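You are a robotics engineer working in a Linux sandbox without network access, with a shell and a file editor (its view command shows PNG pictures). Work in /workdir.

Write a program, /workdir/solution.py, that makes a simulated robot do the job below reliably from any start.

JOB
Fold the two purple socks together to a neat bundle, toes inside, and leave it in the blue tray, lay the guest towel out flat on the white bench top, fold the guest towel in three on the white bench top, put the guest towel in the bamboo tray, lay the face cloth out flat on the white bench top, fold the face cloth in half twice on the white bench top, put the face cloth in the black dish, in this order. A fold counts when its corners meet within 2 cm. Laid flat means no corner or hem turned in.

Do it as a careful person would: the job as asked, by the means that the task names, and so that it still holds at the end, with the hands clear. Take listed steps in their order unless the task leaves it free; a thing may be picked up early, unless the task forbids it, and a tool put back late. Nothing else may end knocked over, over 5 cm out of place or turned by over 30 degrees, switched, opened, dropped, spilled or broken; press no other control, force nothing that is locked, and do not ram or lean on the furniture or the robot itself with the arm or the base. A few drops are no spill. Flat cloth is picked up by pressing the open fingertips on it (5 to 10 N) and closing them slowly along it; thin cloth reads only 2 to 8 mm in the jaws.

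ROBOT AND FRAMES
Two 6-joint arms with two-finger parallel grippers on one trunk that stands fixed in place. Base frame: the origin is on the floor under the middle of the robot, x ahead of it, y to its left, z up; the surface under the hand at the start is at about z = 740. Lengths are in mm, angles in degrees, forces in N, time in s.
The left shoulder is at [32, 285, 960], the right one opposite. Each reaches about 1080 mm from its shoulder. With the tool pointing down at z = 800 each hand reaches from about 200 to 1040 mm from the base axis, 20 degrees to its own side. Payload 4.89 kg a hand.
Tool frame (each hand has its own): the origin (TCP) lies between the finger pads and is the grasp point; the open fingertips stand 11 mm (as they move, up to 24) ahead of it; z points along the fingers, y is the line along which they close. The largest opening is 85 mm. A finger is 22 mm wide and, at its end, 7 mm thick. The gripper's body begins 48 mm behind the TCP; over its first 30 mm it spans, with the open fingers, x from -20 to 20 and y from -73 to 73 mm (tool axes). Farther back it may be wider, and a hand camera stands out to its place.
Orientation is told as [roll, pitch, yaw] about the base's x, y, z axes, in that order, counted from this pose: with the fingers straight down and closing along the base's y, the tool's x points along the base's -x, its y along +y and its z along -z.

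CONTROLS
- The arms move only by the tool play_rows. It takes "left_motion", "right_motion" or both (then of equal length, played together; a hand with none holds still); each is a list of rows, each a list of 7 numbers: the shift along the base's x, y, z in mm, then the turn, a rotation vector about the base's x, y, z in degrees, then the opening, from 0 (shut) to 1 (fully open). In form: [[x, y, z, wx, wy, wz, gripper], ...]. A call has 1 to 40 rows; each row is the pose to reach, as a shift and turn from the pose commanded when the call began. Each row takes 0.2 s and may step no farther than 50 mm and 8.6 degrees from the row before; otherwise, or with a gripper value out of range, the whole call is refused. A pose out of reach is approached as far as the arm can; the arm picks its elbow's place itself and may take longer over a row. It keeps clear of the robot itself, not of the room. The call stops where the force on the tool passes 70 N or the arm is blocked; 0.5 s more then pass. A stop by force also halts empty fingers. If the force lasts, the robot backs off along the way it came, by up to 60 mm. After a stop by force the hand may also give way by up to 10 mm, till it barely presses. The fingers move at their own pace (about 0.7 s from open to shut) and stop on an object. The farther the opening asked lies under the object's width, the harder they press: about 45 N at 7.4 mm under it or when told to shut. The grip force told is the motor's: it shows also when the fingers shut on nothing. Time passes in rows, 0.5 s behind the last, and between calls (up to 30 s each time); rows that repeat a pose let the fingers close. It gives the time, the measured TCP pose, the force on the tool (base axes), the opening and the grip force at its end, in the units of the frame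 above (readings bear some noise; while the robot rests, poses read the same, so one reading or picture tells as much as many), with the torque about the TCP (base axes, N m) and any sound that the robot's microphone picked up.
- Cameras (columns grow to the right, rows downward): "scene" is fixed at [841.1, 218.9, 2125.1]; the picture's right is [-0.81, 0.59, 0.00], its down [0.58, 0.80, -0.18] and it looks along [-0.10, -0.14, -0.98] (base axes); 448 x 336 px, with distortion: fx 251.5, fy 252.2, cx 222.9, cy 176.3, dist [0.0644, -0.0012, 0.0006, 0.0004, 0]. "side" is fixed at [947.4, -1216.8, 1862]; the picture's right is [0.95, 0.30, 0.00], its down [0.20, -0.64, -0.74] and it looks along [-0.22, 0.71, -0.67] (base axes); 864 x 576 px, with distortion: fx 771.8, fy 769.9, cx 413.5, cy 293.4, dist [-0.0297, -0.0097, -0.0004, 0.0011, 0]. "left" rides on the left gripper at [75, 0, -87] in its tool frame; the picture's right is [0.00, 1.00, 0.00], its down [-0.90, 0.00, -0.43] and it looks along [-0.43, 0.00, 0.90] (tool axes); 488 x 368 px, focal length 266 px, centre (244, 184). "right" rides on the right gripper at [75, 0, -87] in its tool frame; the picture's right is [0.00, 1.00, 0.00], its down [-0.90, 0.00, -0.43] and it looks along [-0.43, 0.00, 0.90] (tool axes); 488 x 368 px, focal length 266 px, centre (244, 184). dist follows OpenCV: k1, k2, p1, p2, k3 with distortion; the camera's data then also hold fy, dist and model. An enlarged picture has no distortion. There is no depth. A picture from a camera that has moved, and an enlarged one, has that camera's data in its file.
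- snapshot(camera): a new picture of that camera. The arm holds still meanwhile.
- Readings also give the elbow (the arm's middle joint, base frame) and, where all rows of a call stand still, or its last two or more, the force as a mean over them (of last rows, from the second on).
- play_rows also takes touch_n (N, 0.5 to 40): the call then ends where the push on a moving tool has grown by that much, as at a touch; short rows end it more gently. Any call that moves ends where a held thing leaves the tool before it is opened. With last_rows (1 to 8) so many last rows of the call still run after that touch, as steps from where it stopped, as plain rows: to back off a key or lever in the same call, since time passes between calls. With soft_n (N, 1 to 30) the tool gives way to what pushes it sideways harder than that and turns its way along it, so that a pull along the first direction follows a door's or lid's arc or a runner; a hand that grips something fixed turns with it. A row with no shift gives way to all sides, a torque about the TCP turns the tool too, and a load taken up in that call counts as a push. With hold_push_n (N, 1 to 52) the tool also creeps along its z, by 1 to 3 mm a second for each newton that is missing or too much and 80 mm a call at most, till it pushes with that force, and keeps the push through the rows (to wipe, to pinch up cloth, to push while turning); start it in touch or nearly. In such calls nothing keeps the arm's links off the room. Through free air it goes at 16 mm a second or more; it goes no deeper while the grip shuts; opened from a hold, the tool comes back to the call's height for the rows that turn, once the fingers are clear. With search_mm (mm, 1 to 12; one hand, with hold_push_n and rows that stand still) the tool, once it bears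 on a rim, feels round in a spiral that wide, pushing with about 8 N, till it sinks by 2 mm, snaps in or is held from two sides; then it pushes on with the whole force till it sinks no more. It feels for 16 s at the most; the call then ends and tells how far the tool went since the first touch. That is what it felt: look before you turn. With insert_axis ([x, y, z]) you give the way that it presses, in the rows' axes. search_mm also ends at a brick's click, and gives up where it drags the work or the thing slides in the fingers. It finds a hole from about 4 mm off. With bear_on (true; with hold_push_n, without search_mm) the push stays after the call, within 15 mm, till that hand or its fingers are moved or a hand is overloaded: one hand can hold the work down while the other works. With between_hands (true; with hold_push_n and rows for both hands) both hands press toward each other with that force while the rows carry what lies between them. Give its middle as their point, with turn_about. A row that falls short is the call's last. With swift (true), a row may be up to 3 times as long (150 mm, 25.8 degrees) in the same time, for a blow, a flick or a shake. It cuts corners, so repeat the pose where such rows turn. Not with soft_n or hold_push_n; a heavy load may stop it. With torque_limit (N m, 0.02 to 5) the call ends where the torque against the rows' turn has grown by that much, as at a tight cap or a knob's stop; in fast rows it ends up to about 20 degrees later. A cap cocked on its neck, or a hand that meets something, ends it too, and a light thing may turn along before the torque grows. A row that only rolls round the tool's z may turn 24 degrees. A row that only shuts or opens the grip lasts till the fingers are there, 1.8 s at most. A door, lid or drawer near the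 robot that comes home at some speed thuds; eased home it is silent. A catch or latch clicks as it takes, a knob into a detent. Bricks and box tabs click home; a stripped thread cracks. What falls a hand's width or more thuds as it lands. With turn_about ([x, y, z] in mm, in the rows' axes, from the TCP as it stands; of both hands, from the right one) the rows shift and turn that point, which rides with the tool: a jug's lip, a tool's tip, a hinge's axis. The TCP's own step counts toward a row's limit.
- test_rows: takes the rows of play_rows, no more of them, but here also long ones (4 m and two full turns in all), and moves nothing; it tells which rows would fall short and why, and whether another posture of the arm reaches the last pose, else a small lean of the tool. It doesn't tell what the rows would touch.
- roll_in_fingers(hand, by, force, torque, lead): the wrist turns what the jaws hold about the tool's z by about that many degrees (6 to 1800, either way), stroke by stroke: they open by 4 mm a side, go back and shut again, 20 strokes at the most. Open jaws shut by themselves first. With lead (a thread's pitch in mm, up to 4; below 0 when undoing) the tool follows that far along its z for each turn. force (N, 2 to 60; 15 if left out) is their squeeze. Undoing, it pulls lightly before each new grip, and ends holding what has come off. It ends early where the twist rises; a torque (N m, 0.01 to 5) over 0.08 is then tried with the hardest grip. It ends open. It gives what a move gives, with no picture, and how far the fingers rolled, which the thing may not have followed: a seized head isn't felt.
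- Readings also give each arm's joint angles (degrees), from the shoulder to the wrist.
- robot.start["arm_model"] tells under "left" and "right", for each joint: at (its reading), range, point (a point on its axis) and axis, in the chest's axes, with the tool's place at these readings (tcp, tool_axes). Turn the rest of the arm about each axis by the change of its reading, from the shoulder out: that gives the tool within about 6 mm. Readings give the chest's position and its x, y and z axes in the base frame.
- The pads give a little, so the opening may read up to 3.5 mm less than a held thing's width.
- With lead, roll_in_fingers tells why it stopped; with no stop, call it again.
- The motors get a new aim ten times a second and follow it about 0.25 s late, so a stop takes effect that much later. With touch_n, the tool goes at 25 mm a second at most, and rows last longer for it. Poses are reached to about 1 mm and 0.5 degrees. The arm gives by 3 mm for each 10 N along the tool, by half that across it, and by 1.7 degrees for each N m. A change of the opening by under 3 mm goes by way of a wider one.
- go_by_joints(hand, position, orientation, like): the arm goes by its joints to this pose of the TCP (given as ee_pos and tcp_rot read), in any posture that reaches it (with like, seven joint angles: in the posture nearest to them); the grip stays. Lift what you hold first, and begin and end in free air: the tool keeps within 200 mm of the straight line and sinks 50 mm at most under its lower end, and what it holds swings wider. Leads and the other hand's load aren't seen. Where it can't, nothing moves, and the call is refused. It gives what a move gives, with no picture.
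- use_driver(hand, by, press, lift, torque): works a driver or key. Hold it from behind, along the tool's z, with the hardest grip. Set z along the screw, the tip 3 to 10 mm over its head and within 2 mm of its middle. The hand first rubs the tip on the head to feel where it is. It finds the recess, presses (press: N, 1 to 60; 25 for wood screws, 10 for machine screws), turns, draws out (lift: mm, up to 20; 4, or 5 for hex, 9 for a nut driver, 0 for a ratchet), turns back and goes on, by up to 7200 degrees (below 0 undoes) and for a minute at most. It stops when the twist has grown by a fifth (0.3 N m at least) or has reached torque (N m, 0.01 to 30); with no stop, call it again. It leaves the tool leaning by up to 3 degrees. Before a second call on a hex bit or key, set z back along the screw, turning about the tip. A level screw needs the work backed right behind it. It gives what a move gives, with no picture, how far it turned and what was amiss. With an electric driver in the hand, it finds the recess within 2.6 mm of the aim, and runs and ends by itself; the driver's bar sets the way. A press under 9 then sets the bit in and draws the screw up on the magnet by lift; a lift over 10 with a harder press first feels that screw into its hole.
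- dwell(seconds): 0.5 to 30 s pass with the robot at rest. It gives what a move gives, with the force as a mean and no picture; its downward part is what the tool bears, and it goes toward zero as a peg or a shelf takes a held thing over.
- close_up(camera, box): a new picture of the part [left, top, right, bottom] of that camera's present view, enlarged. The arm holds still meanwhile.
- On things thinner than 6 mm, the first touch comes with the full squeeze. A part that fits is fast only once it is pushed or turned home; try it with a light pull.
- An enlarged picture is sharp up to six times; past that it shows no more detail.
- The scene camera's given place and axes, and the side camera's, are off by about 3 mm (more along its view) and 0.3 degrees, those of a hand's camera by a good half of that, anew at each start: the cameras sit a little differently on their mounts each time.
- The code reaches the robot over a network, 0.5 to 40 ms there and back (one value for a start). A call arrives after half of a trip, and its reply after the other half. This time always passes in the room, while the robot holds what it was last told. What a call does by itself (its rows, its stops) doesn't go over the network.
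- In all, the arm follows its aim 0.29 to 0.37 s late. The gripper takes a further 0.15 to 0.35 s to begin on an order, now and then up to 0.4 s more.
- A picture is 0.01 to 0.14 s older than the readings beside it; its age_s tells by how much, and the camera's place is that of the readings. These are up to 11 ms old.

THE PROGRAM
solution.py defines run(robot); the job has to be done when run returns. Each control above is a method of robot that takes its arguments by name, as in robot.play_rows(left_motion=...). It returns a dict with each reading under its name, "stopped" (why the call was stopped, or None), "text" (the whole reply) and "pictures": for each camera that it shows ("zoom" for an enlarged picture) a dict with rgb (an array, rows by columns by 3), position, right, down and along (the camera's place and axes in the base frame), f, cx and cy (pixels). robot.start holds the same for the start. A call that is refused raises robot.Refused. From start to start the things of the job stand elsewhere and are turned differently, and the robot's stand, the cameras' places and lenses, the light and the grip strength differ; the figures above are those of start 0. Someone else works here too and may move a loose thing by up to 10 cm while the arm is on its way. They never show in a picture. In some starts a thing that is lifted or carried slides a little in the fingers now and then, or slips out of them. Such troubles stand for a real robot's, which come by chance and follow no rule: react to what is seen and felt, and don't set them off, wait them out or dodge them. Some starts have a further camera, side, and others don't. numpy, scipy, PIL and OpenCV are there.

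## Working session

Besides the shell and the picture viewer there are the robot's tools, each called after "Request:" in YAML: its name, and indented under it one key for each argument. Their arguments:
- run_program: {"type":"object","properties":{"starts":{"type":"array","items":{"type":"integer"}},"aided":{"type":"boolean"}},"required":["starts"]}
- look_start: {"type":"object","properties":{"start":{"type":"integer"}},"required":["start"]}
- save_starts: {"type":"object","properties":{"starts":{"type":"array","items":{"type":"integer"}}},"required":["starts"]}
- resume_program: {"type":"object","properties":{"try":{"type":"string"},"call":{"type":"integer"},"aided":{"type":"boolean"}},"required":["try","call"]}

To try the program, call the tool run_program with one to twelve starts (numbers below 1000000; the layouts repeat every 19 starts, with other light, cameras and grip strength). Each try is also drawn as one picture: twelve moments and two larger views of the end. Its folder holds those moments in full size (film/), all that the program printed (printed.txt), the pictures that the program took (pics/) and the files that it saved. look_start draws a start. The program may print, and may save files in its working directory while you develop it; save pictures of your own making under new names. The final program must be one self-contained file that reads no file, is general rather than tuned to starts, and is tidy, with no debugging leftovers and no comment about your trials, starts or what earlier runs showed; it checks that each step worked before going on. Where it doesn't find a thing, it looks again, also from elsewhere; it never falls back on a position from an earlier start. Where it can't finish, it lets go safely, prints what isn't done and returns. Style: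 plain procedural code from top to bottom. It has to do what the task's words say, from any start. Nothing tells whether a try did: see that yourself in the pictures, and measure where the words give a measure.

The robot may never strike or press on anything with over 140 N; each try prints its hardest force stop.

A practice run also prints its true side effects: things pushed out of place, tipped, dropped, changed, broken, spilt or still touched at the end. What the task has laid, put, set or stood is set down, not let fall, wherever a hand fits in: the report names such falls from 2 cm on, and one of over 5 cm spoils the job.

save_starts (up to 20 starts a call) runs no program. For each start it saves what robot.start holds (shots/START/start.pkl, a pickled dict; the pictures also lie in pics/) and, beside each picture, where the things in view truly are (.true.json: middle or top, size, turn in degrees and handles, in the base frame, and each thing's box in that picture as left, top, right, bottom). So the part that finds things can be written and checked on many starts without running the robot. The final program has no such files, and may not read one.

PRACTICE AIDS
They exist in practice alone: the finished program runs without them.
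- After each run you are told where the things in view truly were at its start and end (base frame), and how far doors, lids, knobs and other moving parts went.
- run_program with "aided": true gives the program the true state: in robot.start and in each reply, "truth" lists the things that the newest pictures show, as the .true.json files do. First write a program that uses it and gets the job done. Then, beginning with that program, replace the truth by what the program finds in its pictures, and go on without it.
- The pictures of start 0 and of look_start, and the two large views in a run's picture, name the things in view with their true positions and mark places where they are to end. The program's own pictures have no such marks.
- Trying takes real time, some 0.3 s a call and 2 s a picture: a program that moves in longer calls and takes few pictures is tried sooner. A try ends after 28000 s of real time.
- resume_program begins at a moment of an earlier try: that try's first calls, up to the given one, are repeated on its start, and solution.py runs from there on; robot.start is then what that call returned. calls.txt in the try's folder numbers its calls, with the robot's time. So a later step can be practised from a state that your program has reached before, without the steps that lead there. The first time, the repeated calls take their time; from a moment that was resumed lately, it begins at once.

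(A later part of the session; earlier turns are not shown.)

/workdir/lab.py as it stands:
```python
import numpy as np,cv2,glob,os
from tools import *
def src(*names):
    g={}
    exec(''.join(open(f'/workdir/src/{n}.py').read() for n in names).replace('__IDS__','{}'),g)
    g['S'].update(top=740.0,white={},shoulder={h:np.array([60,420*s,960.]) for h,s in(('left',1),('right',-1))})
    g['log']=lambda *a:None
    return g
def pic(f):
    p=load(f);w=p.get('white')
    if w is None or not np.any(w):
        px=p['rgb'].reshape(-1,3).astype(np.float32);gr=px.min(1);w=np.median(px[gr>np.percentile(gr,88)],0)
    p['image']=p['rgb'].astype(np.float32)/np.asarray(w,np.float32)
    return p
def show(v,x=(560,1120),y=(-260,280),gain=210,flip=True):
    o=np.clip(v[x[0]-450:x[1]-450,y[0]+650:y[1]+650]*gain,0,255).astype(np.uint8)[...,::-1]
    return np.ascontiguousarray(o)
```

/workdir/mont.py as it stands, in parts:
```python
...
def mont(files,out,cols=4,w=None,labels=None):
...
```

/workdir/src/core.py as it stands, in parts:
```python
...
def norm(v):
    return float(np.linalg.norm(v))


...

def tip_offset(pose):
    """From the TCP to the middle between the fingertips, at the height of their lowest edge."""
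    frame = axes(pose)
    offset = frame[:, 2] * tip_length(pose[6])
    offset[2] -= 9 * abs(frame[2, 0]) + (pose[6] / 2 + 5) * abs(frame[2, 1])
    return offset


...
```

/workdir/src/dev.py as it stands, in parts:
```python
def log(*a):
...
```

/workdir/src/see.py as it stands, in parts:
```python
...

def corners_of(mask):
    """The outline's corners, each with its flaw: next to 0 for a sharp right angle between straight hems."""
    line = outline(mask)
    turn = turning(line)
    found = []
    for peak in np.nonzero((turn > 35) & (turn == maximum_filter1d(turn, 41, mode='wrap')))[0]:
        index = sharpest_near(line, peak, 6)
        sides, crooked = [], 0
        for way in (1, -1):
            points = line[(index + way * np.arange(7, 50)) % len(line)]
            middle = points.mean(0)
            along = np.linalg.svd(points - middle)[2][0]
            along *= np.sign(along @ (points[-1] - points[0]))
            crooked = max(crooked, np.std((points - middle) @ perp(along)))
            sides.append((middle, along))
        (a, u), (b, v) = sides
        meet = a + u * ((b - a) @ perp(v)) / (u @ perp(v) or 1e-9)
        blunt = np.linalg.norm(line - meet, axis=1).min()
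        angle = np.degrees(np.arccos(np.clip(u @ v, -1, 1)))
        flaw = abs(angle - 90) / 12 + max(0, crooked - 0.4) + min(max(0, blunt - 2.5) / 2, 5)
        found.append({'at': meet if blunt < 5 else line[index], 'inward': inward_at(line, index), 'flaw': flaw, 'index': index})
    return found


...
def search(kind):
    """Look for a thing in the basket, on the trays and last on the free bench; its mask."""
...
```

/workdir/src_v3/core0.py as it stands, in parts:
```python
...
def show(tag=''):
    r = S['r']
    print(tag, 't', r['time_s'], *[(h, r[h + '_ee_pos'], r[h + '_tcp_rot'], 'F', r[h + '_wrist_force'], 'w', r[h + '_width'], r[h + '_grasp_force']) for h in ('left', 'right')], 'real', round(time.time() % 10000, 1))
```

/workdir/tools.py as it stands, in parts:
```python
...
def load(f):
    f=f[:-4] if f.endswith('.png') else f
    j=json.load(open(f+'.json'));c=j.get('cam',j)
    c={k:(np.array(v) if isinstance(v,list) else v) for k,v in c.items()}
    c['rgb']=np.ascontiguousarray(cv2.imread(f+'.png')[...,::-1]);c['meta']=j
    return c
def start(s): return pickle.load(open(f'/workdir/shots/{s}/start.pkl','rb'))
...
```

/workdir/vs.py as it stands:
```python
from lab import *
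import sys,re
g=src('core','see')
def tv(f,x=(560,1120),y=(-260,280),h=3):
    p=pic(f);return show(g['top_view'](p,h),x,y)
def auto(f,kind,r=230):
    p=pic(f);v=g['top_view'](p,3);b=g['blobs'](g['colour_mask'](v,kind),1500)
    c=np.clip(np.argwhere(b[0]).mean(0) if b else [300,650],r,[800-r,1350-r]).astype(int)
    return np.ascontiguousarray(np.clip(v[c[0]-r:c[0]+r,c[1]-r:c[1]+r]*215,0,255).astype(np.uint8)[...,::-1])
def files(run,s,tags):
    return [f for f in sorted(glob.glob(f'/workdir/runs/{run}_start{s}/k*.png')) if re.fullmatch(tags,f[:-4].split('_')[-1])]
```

View /workdir/v/a.png

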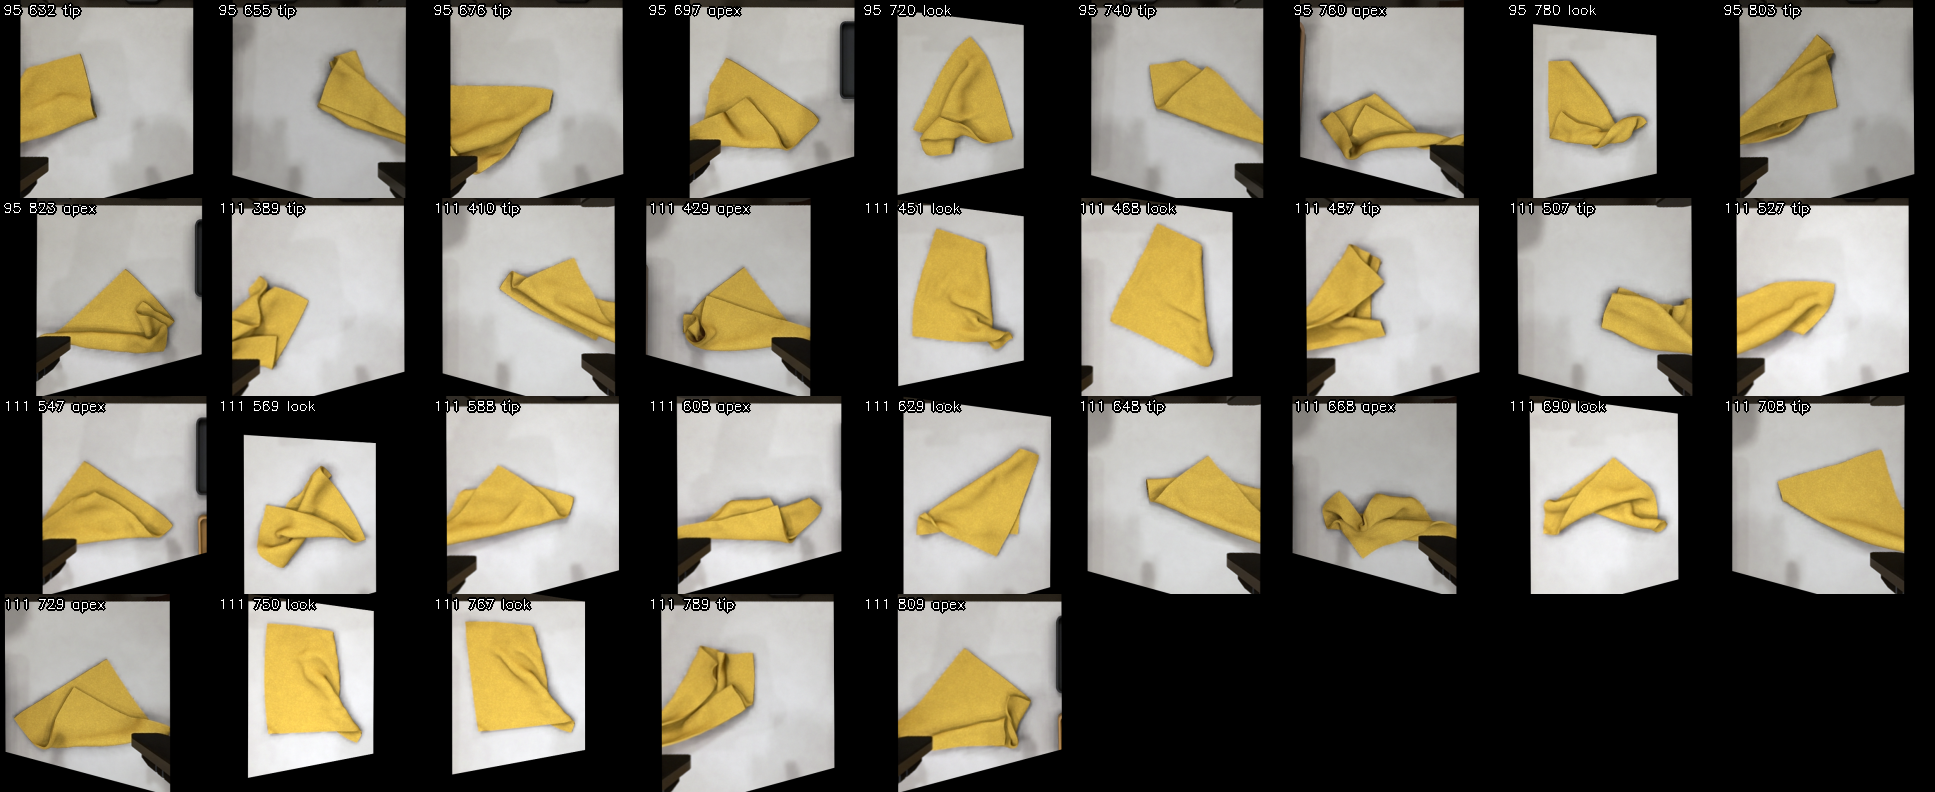

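```bash
cd /workdir; grep -E "dish \{|fold |touch|PINCH|RETRY" runs/011_start103/log.txt | head -20 | cut -c1-170; cat > m1.py <<'E'
from vs import *; from mont import mont
import json
ims=[];lab=[]
for s in (97,99,102,106,108,95,111):
    t0=[float(l.split('s/')[0]) for l in open(f'runs/011_start{s}/log.txt') if 'STEP the guest' in l][0]
    for f in files('011',s,'tip'):
        j=json.load(open(f[:-4]+'.json'));t=j['t']
        if t>t0:
            p=pic(f);v=g['top_view'](p,3);b=g['blobs'](g['colour_mask'](v,'cloth'),1500)
            h=[h for h in j['hands'].values() if h[6]==0][0];tip=np.array(h[:3])+g['tip_offset'](np.array(h))
            im=show(v,(560,980),(-230,250)).copy()
            P=lambda q:(int(q[1]+230),int(q[0]-560))
            cv2.circle(im,P(tip),6,(255,0,0),-1)
            for c in g['corners_of'](b[0]):
                d=np.linalg.norm(c['at']-tip[:2])
                if d>110:
                    cv2.circle(im,P(c['at']),4,(0,0,255),-1);q=P(c['at']);cv2.putText(im,f"{d:.0f}/{c['flaw']:.1f}",(q[0]-40,q[1]-8),0,0.7,(160,0,0),2)
            ims.append(im);lab.append(f'{s} {t:.0f} h{tip[2]-740:.0f}')
print(len(ims))
mont(ims,'v/a.png',7,275,lab)
E
python m1.py
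```

```text
2s/4: black dish {middle: [707.0, 313.0], turn: 0.8, mirror: 1, share: 1.0}
12s/27: touch left [894.5, 154.7, 742.0] 1.8 felt 2.6 lean [4.8, 0.7]
13s/35: touch right [862.5, -155.8, 741.8] 1.9 felt 2.4 lean [4.9, -0.5]
17s/71: PINCH left f 2.7 w 4.3 6.6
17s/71: PINCH right f 3.9 w 2.2 11.0
28s/156: fold right [606.9, -138.8] 137.2
35s/191: touch right [619.8, -127.4, 741.4] 2.4 felt 2.1 lean [5.0, 4.6]
37s/224: PINCH right f 5.0 w 4.2 27.0
46s/296: fold left [741.6, 211.2] 143.5
51s/304: touch left [741.2, 194.6, 757.0] 2.0 felt 17.6 lean [0.7, -6.6]
54s/327: PINCH left f 0.1 w 2.0 6.4
63s/390: fold left [743.4, 195.8] 127.9
68s/399: touch left [746.1, 179.6, 752.7] -0.2 felt 12.6 lean [0.4, -6.6]
70s/404: PINCH left f -0.0 w 0.0 19.1
72s/406: RETRY the fingers shut on nothing
77s/414: black dish {middle: [708.0, 308.0], turn: 0.8, mirror: 1, share: 1.0}
95s/459: touch right [743.0, -62.2, 744.9] 2.2 felt 5.5 lean [-0.4, 5.3]
97s/486: PINCH right f 4.5 w 2.8 26.8
118s/579: touch right [686.0, -173.5, 749.4] 0.6 felt 9.6 lean [-1.8, 4.7]
120s/609: PINCH right f 0.6 w 3.0 26.4
29
```

View /workdir/v/a.png

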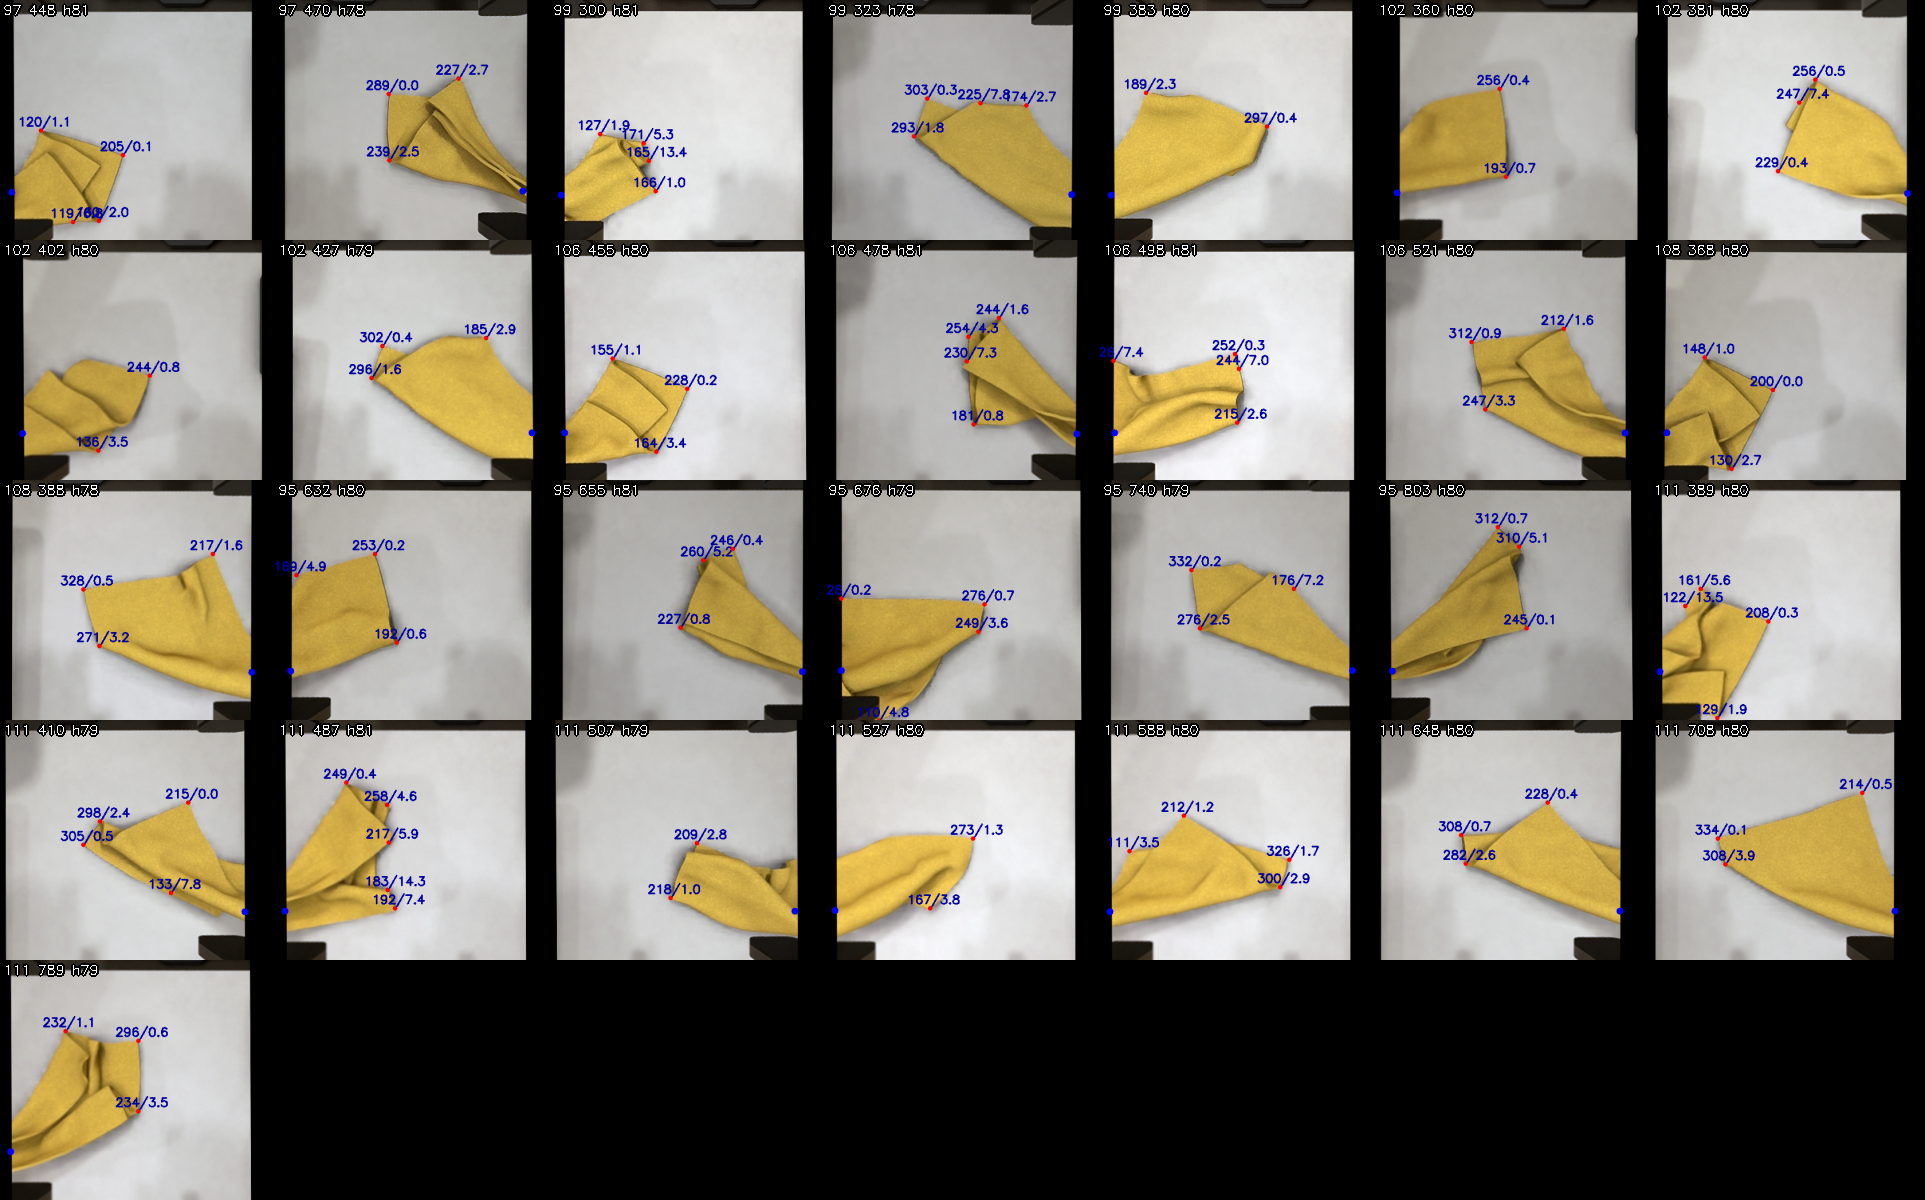

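```bash
cd /workdir; cat > m1.py <<'E'
import glob,re,numpy as np
R=[]
for f in sorted(glob.glob('runs/011_start*/log.txt')):
    L=open(f).read().split('\n');pend={}
    for l in L:
        m=re.search(r'(\d+)s/\d+: touch (\w+) \[([-\d.]+), ([-\d.]+), ([-\d.]+)\] ([-\d.]+) felt ([-\d.]+) lean \[([-\d.]+), ([-\d.]+)\]',l)
        if m: pend[m[2]]=[f.split('start')[1].split('/')[0],m[1],m[2]]+[float(x) for x in m.groups()[2:]]
        m=re.search(r'PINCH (\w+) f ([-\d.]+) w ([-\d.]+)',l)
        if m and m[1] in pend: R.append(pend.pop(m[1])+[float(m[2]),float(m[3])])
print(len(R))
a=np.array([r[3:] for r in R])
print('force pct',np.percentile(a[:,3],[2,10,25,50,75,90,98]))
for r in R:
    if (r[6]<0.9 or r[-1]<1.3 or r[-1]>13 or r[7]>9) and r[0] not in('96',): print(*r)
E
python m1.py
```

```text
378
force pct [-0.046  0.6    1.1    1.6    2.2    2.7    3.346]
100 55 right 720.7 -197.4 766.1 3.6 27.2 2.4 4.6 0.1 0.0
100 200 right 729.8 -158.5 740.4 0.1 0.5 -5.1 0.5 4.5 2.6
100 272 right 886.2 -99.6 740.4 0.1 0.4 2.4 4.3 5.9 4.2
100 347 right 687.6 -147.3 740.3 0.4 0.4 -0.3 4.7 5.9 2.5
100 370 right 696.4 -190.9 747.4 -1.2 7.1 -1.4 4.9 0.2 2.2
100 394 right 651.7 -165.4 740.4 0.8 0.6 4.4 2.6 7.5 3.4
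100 474 right 716.0 -202.0 748.0 -0.7 7.8 -3.5 3.8 0.2 2.5
100 496 left 734.0 122.4 740.6 0.3 0.7 -2.5 -4.3 6.7 4.2
100 760 left 628.1 56.2 740.5 -0.3 0.4 -4.0 -2.6 9.3 3.2
101 52 right 891.2 -210.0 757.0 4.9 18.5 -1.9 7.0 3.0 36.7
101 248 left 738.5 128.3 742.5 0.7 2.7 -1.2 5.2 4.5 5.3
101 307 left 682.3 202.5 749.9 3.1 10.8 0.4 5.5 5.3 10.0
101 368 left 719.7 103.8 740.2 0.7 0.4 -0.4 5.0 5.3 3.3
101 664 left 753.9 138.5 740.4 0.7 0.6 -4.8 2.0 10.7 2.7
101 687 right 718.9 -30.8 743.4 0.4 3.5 -2.1 4.7 3.9 3.7
101 730 right 674.0 38.8 740.4 0.3 0.5 1.4 4.8 8.8 3.6
101 771 right 687.6 64.2 740.4 0.6 0.6 -3.7 3.7 4.6 4.0
102 35 right 979.7 -136.3 740.9 0.0 0.9 6.0 17.3 4.8 3.4
102 53 left 852.5 179.5 740.2 0.6 0.3 -0.6 -6.7 7.3 3.9
102 74 left 860.3 1.1 751.0 2.1 11.6 0.2 -0.0 8.6 11.2
102 101 right 828.6 -340.1 757.0 0.5 17.1 -0.3 0.0 2.3 10.6
102 346 right 941.3 -318.9 754.4 2.5 15.1 0.1 0.4 3.5 6.2
102 364 left 728.8 -22.4 740.7 -0.6 0.5 4.1 -2.8 7.4 4.7
103 51 left 741.2 194.6 757.0 2.0 17.6 0.7 -6.6 0.1 2.0
103 68 left 746.1 179.6 752.7 -0.2 12.6 0.4 -6.6 -0.0 0.0
103 118 right 686.0 -173.5 749.4 0.6 9.6 -1.8 4.7 0.6 3.0
103 186 left 731.1 176.2 740.3 0.4 0.4 -4.8 -2.1 6.7 2.8
103 260 right 648.6 -144.7 740.3 0.4 0.4 2.1 4.8 6.4 2.7
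103 286 left 627.2 158.1 740.4 0.6 0.6 0.1 -5.1 4.9 2.7
103 311 left 688.7 167.5 740.3 0.6 0.5 1.5 -4.4 5.4 3.3
103 454 right 759.9 -120.8 740.4 0.8 0.7 -1.5 4.8 6.5 3.5
103 478 right 688.5 -163.7 740.3 0.8 0.5 -0.4 5.0 7.0 3.3
103 500 left 757.8 134.5 740.5 -0.1 0.4 -4.9 -1.3 3.8 3.3
106 13 left 888.0 175.8 740.5 0.0 0.5 4.7 1.1 5.5 4.0
106 38 right 769.5 -156.3 740.3 0.0 0.3 -5.6 4.6 8.3 4.1
106 55 left 642.5 161.3 740.4 0.3 0.5 -1.0 -6.9 8.9 3.6
106 106 right 745.6 -356.7 756.0 1.5 16.5 -0.2 -0.1 2.4 8.3
106 302 right 720.8 109.7 740.3 0.6 0.5 5.1 -1.1 4.5 3.8
106 442 right 854.2 -329.5 753.1 1.5 13.6 0.1 -0.4 5.4 8.1
106 481 right 713.1 68.7 749.1 3.1 10.0 5.8 -0.7 7.4 4.3
108 73 left 742.1 1.5 752.4 1.7 12.9 -0.1 -0.1 8.5 9.4
108 102 right 751.9 -350.9 756.6 0.5 16.8 -0.2 -0.2 4.2 9.4
108 122 left 760.6 -6.3 740.6 0.7 0.8 1.4 -4.7 6.5 4.6
108 164 left 760.3 80.8 740.7 0.8 0.9 0.1 -4.8 7.2 4.3
108 354 right 863.8 -320.9 754.4 2.1 15.0 0.3 -0.2 5.8 9.1
108 392 right 753.0 -7.8 740.5 0.7 0.7 4.9 0.9 5.8 4.5
108 458 right 658.8 -151.3 740.7 0.4 0.8 4.0 3.1 7.4 4.0
111 13 right 835.5 -112.1 741.1 0.8 1.4 4.7 -1.3 3.9 3.5
111 74 left 739.9 -9.0 748.9 3.1 9.8 -0.5 0.1 8.0 13.4
111 110 right 814.2 -373.4 756.2 0.2 16.3 0.2 -0.2 4.2 9.6
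111 259 right 669.7 68.0 740.7 0.8 0.9 4.8 -1.4 4.8 4.7
111 294 right 621.4 -117.8 740.4 0.8 0.6 5.1 -0.5 7.8 4.0
111 370 right 924.8 -342.9 756.2 0.7 16.4 0.1 -0.1 3.7 5.2
111 394 left 814.1 -38.7 740.5 0.8 0.7 1.9 -4.8 6.0 3.8
111 611 left 826.0 27.7 748.8 2.3 9.5 5.1 -1.3 5.7 6.8
111 635 left 708.7 171.0 740.5 0.5 0.6 2.3 -4.5 7.0 3.4
111 671 right 804.0 -131.6 740.7 0.8 0.9 4.8 -0.4 6.5 4.2
111 732 right 732.1 3.8 740.3 0.8 0.6 5.1 -1.1 7.1 6.0
111 812 left 706.3 2.2 740.6 0.7 0.8 4.9 0.3 7.7 4.0
95 38 right 764.2 -166.9 744.8 0.2 4.8 -5.3 4.3 0.2 3.0
95 79 left 648.4 -20.7 751.1 2.6 11.9 0.2 0.3 10.6 10.9
95 114 right 705.8 -349.0 756.9 0.2 17.0 0.2 -0.1 3.1 8.1
95 179 left 687.2 119.8 740.4 0.8 0.6 0.7 -5.0 8.7 4.7
95 253 left 690.0 84.0 750.3 3.2 11.2 3.8 -4.6 4.7 6.8
95 276 left 678.4 -208.9 763.9 4.1 25.2 3.7 3.2 7.8 35.2
95 544 right 618.0 -123.8 740.4 0.6 0.6 5.3 0.1 6.2 4.1
95 617 right 837.8 -310.9 753.2 2.0 13.8 0.2 -0.0 4.7 7.9
95 680 left 787.6 -27.0 741.5 -0.4 1.4 4.9 -0.4 4.5 6.8
95 701 left 714.9 -47.5 740.6 0.8 0.8 4.9 1.4 6.6 2.6
95 744 right 725.7 4.6 742.3 0.7 2.5 4.9 -0.1 6.4 5.5
97 80 left 739.6 7.5 749.3 1.8 9.8 -0.0 0.1 8.4 12.3
97 112 right 722.0 -371.0 756.9 0.8 17.2 0.2 0.1 3.0 10.2
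97 226 left 708.3 1.1 740.4 0.8 0.6 5.2 -1.0 3.7 4.8
97 246 right 688.3 -37.5 740.5 0.7 0.7 4.2 3.3 5.4 4.3
97 434 right 830.4 -338.9 756.8 0.9 17.1 0.1 0.4 4.3 6.7
98 14 right 715.8 -189.5 740.3 0.3 0.4 4.9 0.2 5.3 3.8
98 50 right 889.2 -191.4 763.5 2.9 24.3 -1.8 6.0 5.3 0.1
98 199 left 742.8 118.6 740.4 0.4 0.5 -2.9 -4.0 7.6 4.4
98 275 right 891.6 -179.2 740.4 0.2 0.5 1.0 5.0 4.4 2.8
98 348 left 915.7 154.5 740.3 0.0 0.3 -1.6 -4.5 6.2 3.1
98 415 right 886.4 -187.2 743.1 -0.2 3.0 0.5 5.2 2.9 2.3
98 484 right 928.6 -102.7 740.7 0.4 0.8 -2.4 12.9 4.1 3.2
98 673 right 914.6 -145.6 740.5 0.5 0.7 -1.5 4.9 4.9 4.1
98 696 left 979.0 120.8 740.7 0.8 1.0 7.5 -14.0 4.9 2.7
98 719 left 878.8 167.7 740.3 0.8 0.5 -1.1 -5.0 3.1 3.9
99 76 left 647.1 10.0 750.9 4.3 12.1 0.4 -0.3 8.1 10.7
99 107 right 719.2 -366.9 757.6 1.7 18.1 -0.3 -0.4 2.6 8.8
99 228 right 923.6 -168.1 742.3 0.5 2.4 -3.1 1.0 6.7 4.8
99 286 right 828.7 -330.3 753.1 2.1 13.7 0.0 0.0 5.9 8.8
99 369 right 907.4 -142.1 740.4 0.1 0.4 -3.6 3.7 6.3 3.1
99 437 right 762.7 -180.5 749.2 0.0 9.2 1.2 5.2 0.3 0.0
```

```bash
cd /workdir; cat > m1.py <<'E'
from vs import *; from mont import mont
import json
ims=[];lab=[]
for s in (97,99,102,106,108,95,111):
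    t0=[float(l.split('s/')[0]) for l in open(f'runs/011_start{s}/log.txt') if 'STEP the guest' in l][0]
    for f in files('011',s,'tip'):
        j=json.load(open(f[:-4]+'.json'));t=j['t']
        if t<t0:
            p=pic(f);v=g['top_view'](p,3);b=g['blobs'](g['colour_mask'](v,'towel'),1500)
            h=[h for h in j['hands'].values() if h[6]==0][0];tip=np.array(h[:3])+g['tip_offset'](np.array(h))
            im=show(v,(560,980),(-230,250),260).copy()
            P=lambda q:(int(q[1]+230),int(q[0]-560))
            cv2.circle(im,P(tip),6,(255,0,0),-1)
            for c in g['corners_of'](b[0]):
                d=np.linalg.norm(c['at']-tip[:2])
                if d>110:
                    cv2.circle(im,P(c['at']),4,(0,0,255),-1);q=P(c['at']);cv2.putText(im,f"{d+tip[2]-760:.0f}/{c['flaw']:.1f}",(q[0]-40,q[1]-8),0,0.7,(0,0,120),2)
            ims.append(im);lab.append(f'{s} {t:.0f} h{tip[2]-740:.0f}')
print(len(ims))
mont(ims,'v/a.png',7,275,lab)
E
python m1.py
```

```text
35
```

View /workdir/v/a.png

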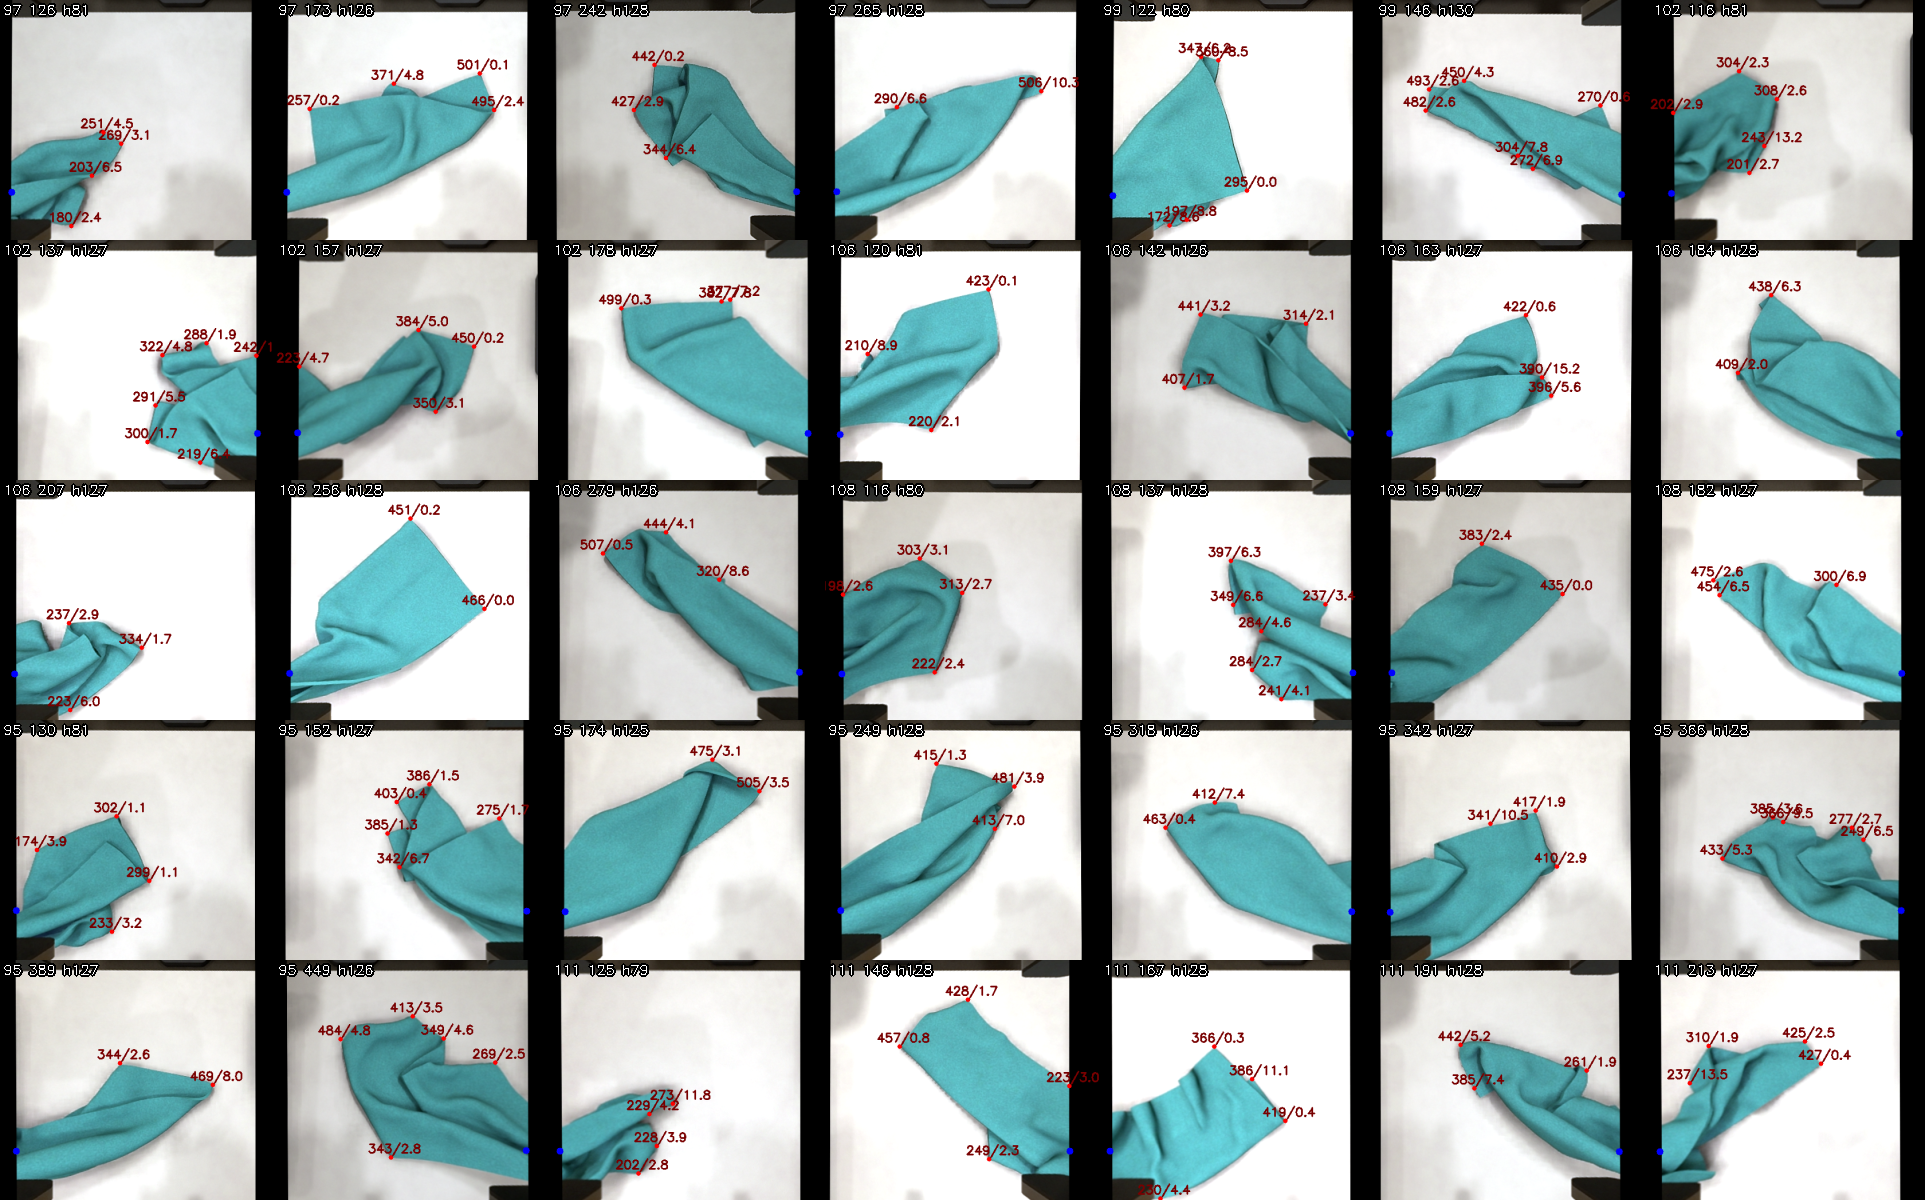

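```bash
cd /workdir; cp -r src src_v4; python - <<'E'
import pickle,glob
s=pickle.load(open(sorted(glob.glob('shots/*/start.pkl'))[0],'rb'))
print([ (j['range']) for j in s['arm_model']['left']['joints']] if 'joints' in s['arm_model']['left'] else s['arm_model']['left'])
E
cat mock.py | head -120
```

```text
{'at': [11.7, 2.37, 0.0, 94.84, 97.21, 90.0, 11.7], 'range': [[-170.0, 170.0], [-95.0, 112.0], [0.0, 0.0], [2.0, 164.0], [-66.0, 273.0], [-170.0, 170.0], [-175.0, 175.0]], 'point': [[60.0, 420.0, 0.0], [32.0, 284.9, 0.0], [32.0, 284.9, 0.0], [75.8, 409.6, 424.6], [456.6, 330.7, 375.4], [430.9, 206.3, 375.4], [528.8, 186.0, 275.4]], 'axis': [[0.0, 0.0, -1.0], [0.2028, 0.9792, 0.0], [0.0, 0.0, 0.0], [0.2028, 0.9792, 0.0], [-0.2028, -0.9792, 0.0], [0.9792, -0.2028, -0.0001], [0.0001, 0.0001, 1.0]], 'slides': [False, False, False, False, False, False, False], 'tcp': [528.8, 186.0, 133.4], 'tool_axes': [[-1.0, 0.0, 0.0001], [0.0, 1.0, -0.0001], [-0.0001, -0.0001, -1.0]]}
"""dry run: ideal arms, rendered flat shapes; checks code, reach and clearance"""
import sys,os,numpy as np,cv2,pickle,kin
from scipy.spatial.transform import Rotation as Rot
class Refused(Exception):pass
class Mock:
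    Refused=Refused
    def __init__(s,start,scene):
        s.start=pickle.load(open(f'/workdir/shots/{start}/start.pkl','rb'));s.scene=scene;s.t=0;s.bad={};s.calls=0
        s.p={h:np.array(s.start[h+'_ee_pos'],float) for h in('left','right')};s.R={h:kin.R0.copy() for h in s.p};s.o={h:1. for h in s.p}
        s.q={h:kin.ik(h,s.p[h],s.R[h])[0] for h in s.p};s.f={h:0 for h in s.p}
    def reply(s,stopped=None,pics={}):
        r={'time_s':s.t,'stopped':stopped,'text':'','pictures':pics};s.calls+=1
        for h in s.p:
            q=s.q[h]
            r.update({h+'_ee_pos':s.p[h].tolist(),h+'_tcp_rot':Rot.from_matrix(s.R[h]@kin.R0).as_euler('xyz',degrees=True).tolist(),h+'_wrist_force':[0,0,s.f[h]],h+'_width':max(4,s.o[h]*85),h+'_grasp_force':40,h+'_joint angles':[q[0],q[1],0,q[2],q[3],q[4],q[5]]})
        return r
    def note(s,k,v):
        import traceback
        w='>'.join(f.name for f in traceback.extract_stack() if f.filename=='sol' and f.name not in('play','carry','run','carry_apart'))
        s.bad[(w,k)]=min(v,s.bad.get((w,k),1e9))
    def play_rows(s,left_motion=None,right_motion=None,touch_n=None,**o):
        M={h:np.array(m) for h,m in(('left',left_motion),('right',right_motion)) if m};n=len(next(iter(M.values())));assert n<=40
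        p0=dict(s.p);R0=dict(s.R);k=3 if o.get('swift') else 1
        for h in M:s.f[h]=0
        for i in range(n):
            for h,m in M.items():
                p=p0[h]+m[i,:3];R=Rot.from_rotvec(m[i,3:6],degrees=True).as_matrix()@R0[h]
                assert np.linalg.norm(p-s.p[h])<=50*k and np.degrees(Rot.from_matrix(R@s.R[h].T).magnitude())<=8.6*k,'step'
                s.p[h],s.R[h],s.o[h]=p,R,m[i,6];s.q[h],e=kin.ik(h,p,R,s.q[h],1)
                if e>2:s.note(h+' reach',-round(e))
                for c,a,b in kin.clear(h,s.q[h]):
                    if c<12 and not(a=='grip' and b in('basket','trays')):s.note(f'{h} {a} {b}',c)
            A,B=kin.body('left',s.q['left']),kin.body('right',s.q['right'])
            c,a,b=min((round(np.linalg.norm(u[0]-v[0])-u[1]-v[1]),a,b) for a,u in A.items() for b,v in B.items())
            if c<25:s.note(f'arms {a} {b}',c)
            s.t+=.2
            if touch_n and any(m[-1,2]<-3 and (s.p[h]+s.R[h][:,2]*22)[2]<746+s.o[h]*40*abs(s.R[h][2,1])+9*abs(s.R[h][2,0]) or (m[-1,2]<-3 and i==n-1) for h,m in M.items()):
                for h in M:s.f[h]=2.5
                s.t+=.5;return s.reply('touch as much as')
        s.t+=.5;return s.reply()
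    def dwell(s,seconds):s.t+=seconds;return s.reply()
    def pic(s,camera,box=(0,0,488,368)):
        h=camera if camera in s.p else 'left';R=s.R[h];z=488/(box[2]-box[0])
        c={'position':s.p[h]+R@[75,0,-87],'right':R[:,1],'down':R@[-.903,0,-.43],'along':R@[-.43,0,.903],'f':266*z,'cx':(244-box[0])*z,'cy':(184-box[1])*z}
        im=np.full((368,488,3),(40,25,20),np.uint8)
        import traceback
        where=[f.name for f in traceback.extract_stack() if f.filename=='sol']
        for poly,zz,col in s.scene(where):
            d=np.c_[poly,np.full(len(poly),740+zz)]-c['position'];dep=np.maximum(d@c['along'],30)
            uv=np.c_[c['cx']+c['f']*(d@c['right'])/dep,c['cy']+c['f']*(d@c['down'])/dep]-.5
            cv2.fillPoly(im,[np.int32(uv*16)],col,cv2.LINE_AA,4)
        return dict(c,rgb=im)
    def snapshot(s,camera):return s.reply(pics={camera:s.pic(camera)})
    def close_up(s,camera,box):return s.reply(pics={'zoom':s.pic(camera,box if camera in s.p else (0,0,488,368))})
def rect(x,y,a,b,t=0):
    u=np.array([np.cos(np.radians(t)),np.sin(np.radians(t))]);return np.array([x,y])+np.array([(-a,-b),(a,-b),(a,b),(-a,b)])/2@np.array([u,[-u[1],u[0]]])
COL={'sock':(120,60,150),'towel':(40,130,120),'cloth':(200,155,50)}
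BASE=[(rect(583+178+355*i,-562+149+297*j,356,298),0,(200,200,200)) for i in range(2) for j in range(4)]+[(rect(800,-370,335,300,3),65,(110,85,65)),(rect(708,313,180,180),22,(40,40,42)),(rect(716,530,170,170,3),32,(60,110,190)),(rect(940,435,210,340,-2),26,(170,128,70))]
def dry(start,scene,pre=None):
    os.makedirs('/tmp/dry',exist_ok=True);os.chdir('/tmp/dry');os.system('rm -f *')
    g={};exec(compile(open('/workdir/solution.py').read(),'sol','exec'),g)
    m=Mock(start,lambda w:BASE+scene(g,w))
    if pre:pre(g)
    g['run'](m)
    for k,v in m.bad.items():print('  !',k,v)
    print('sim s',round(m.t),'calls',m.calls);return g
```

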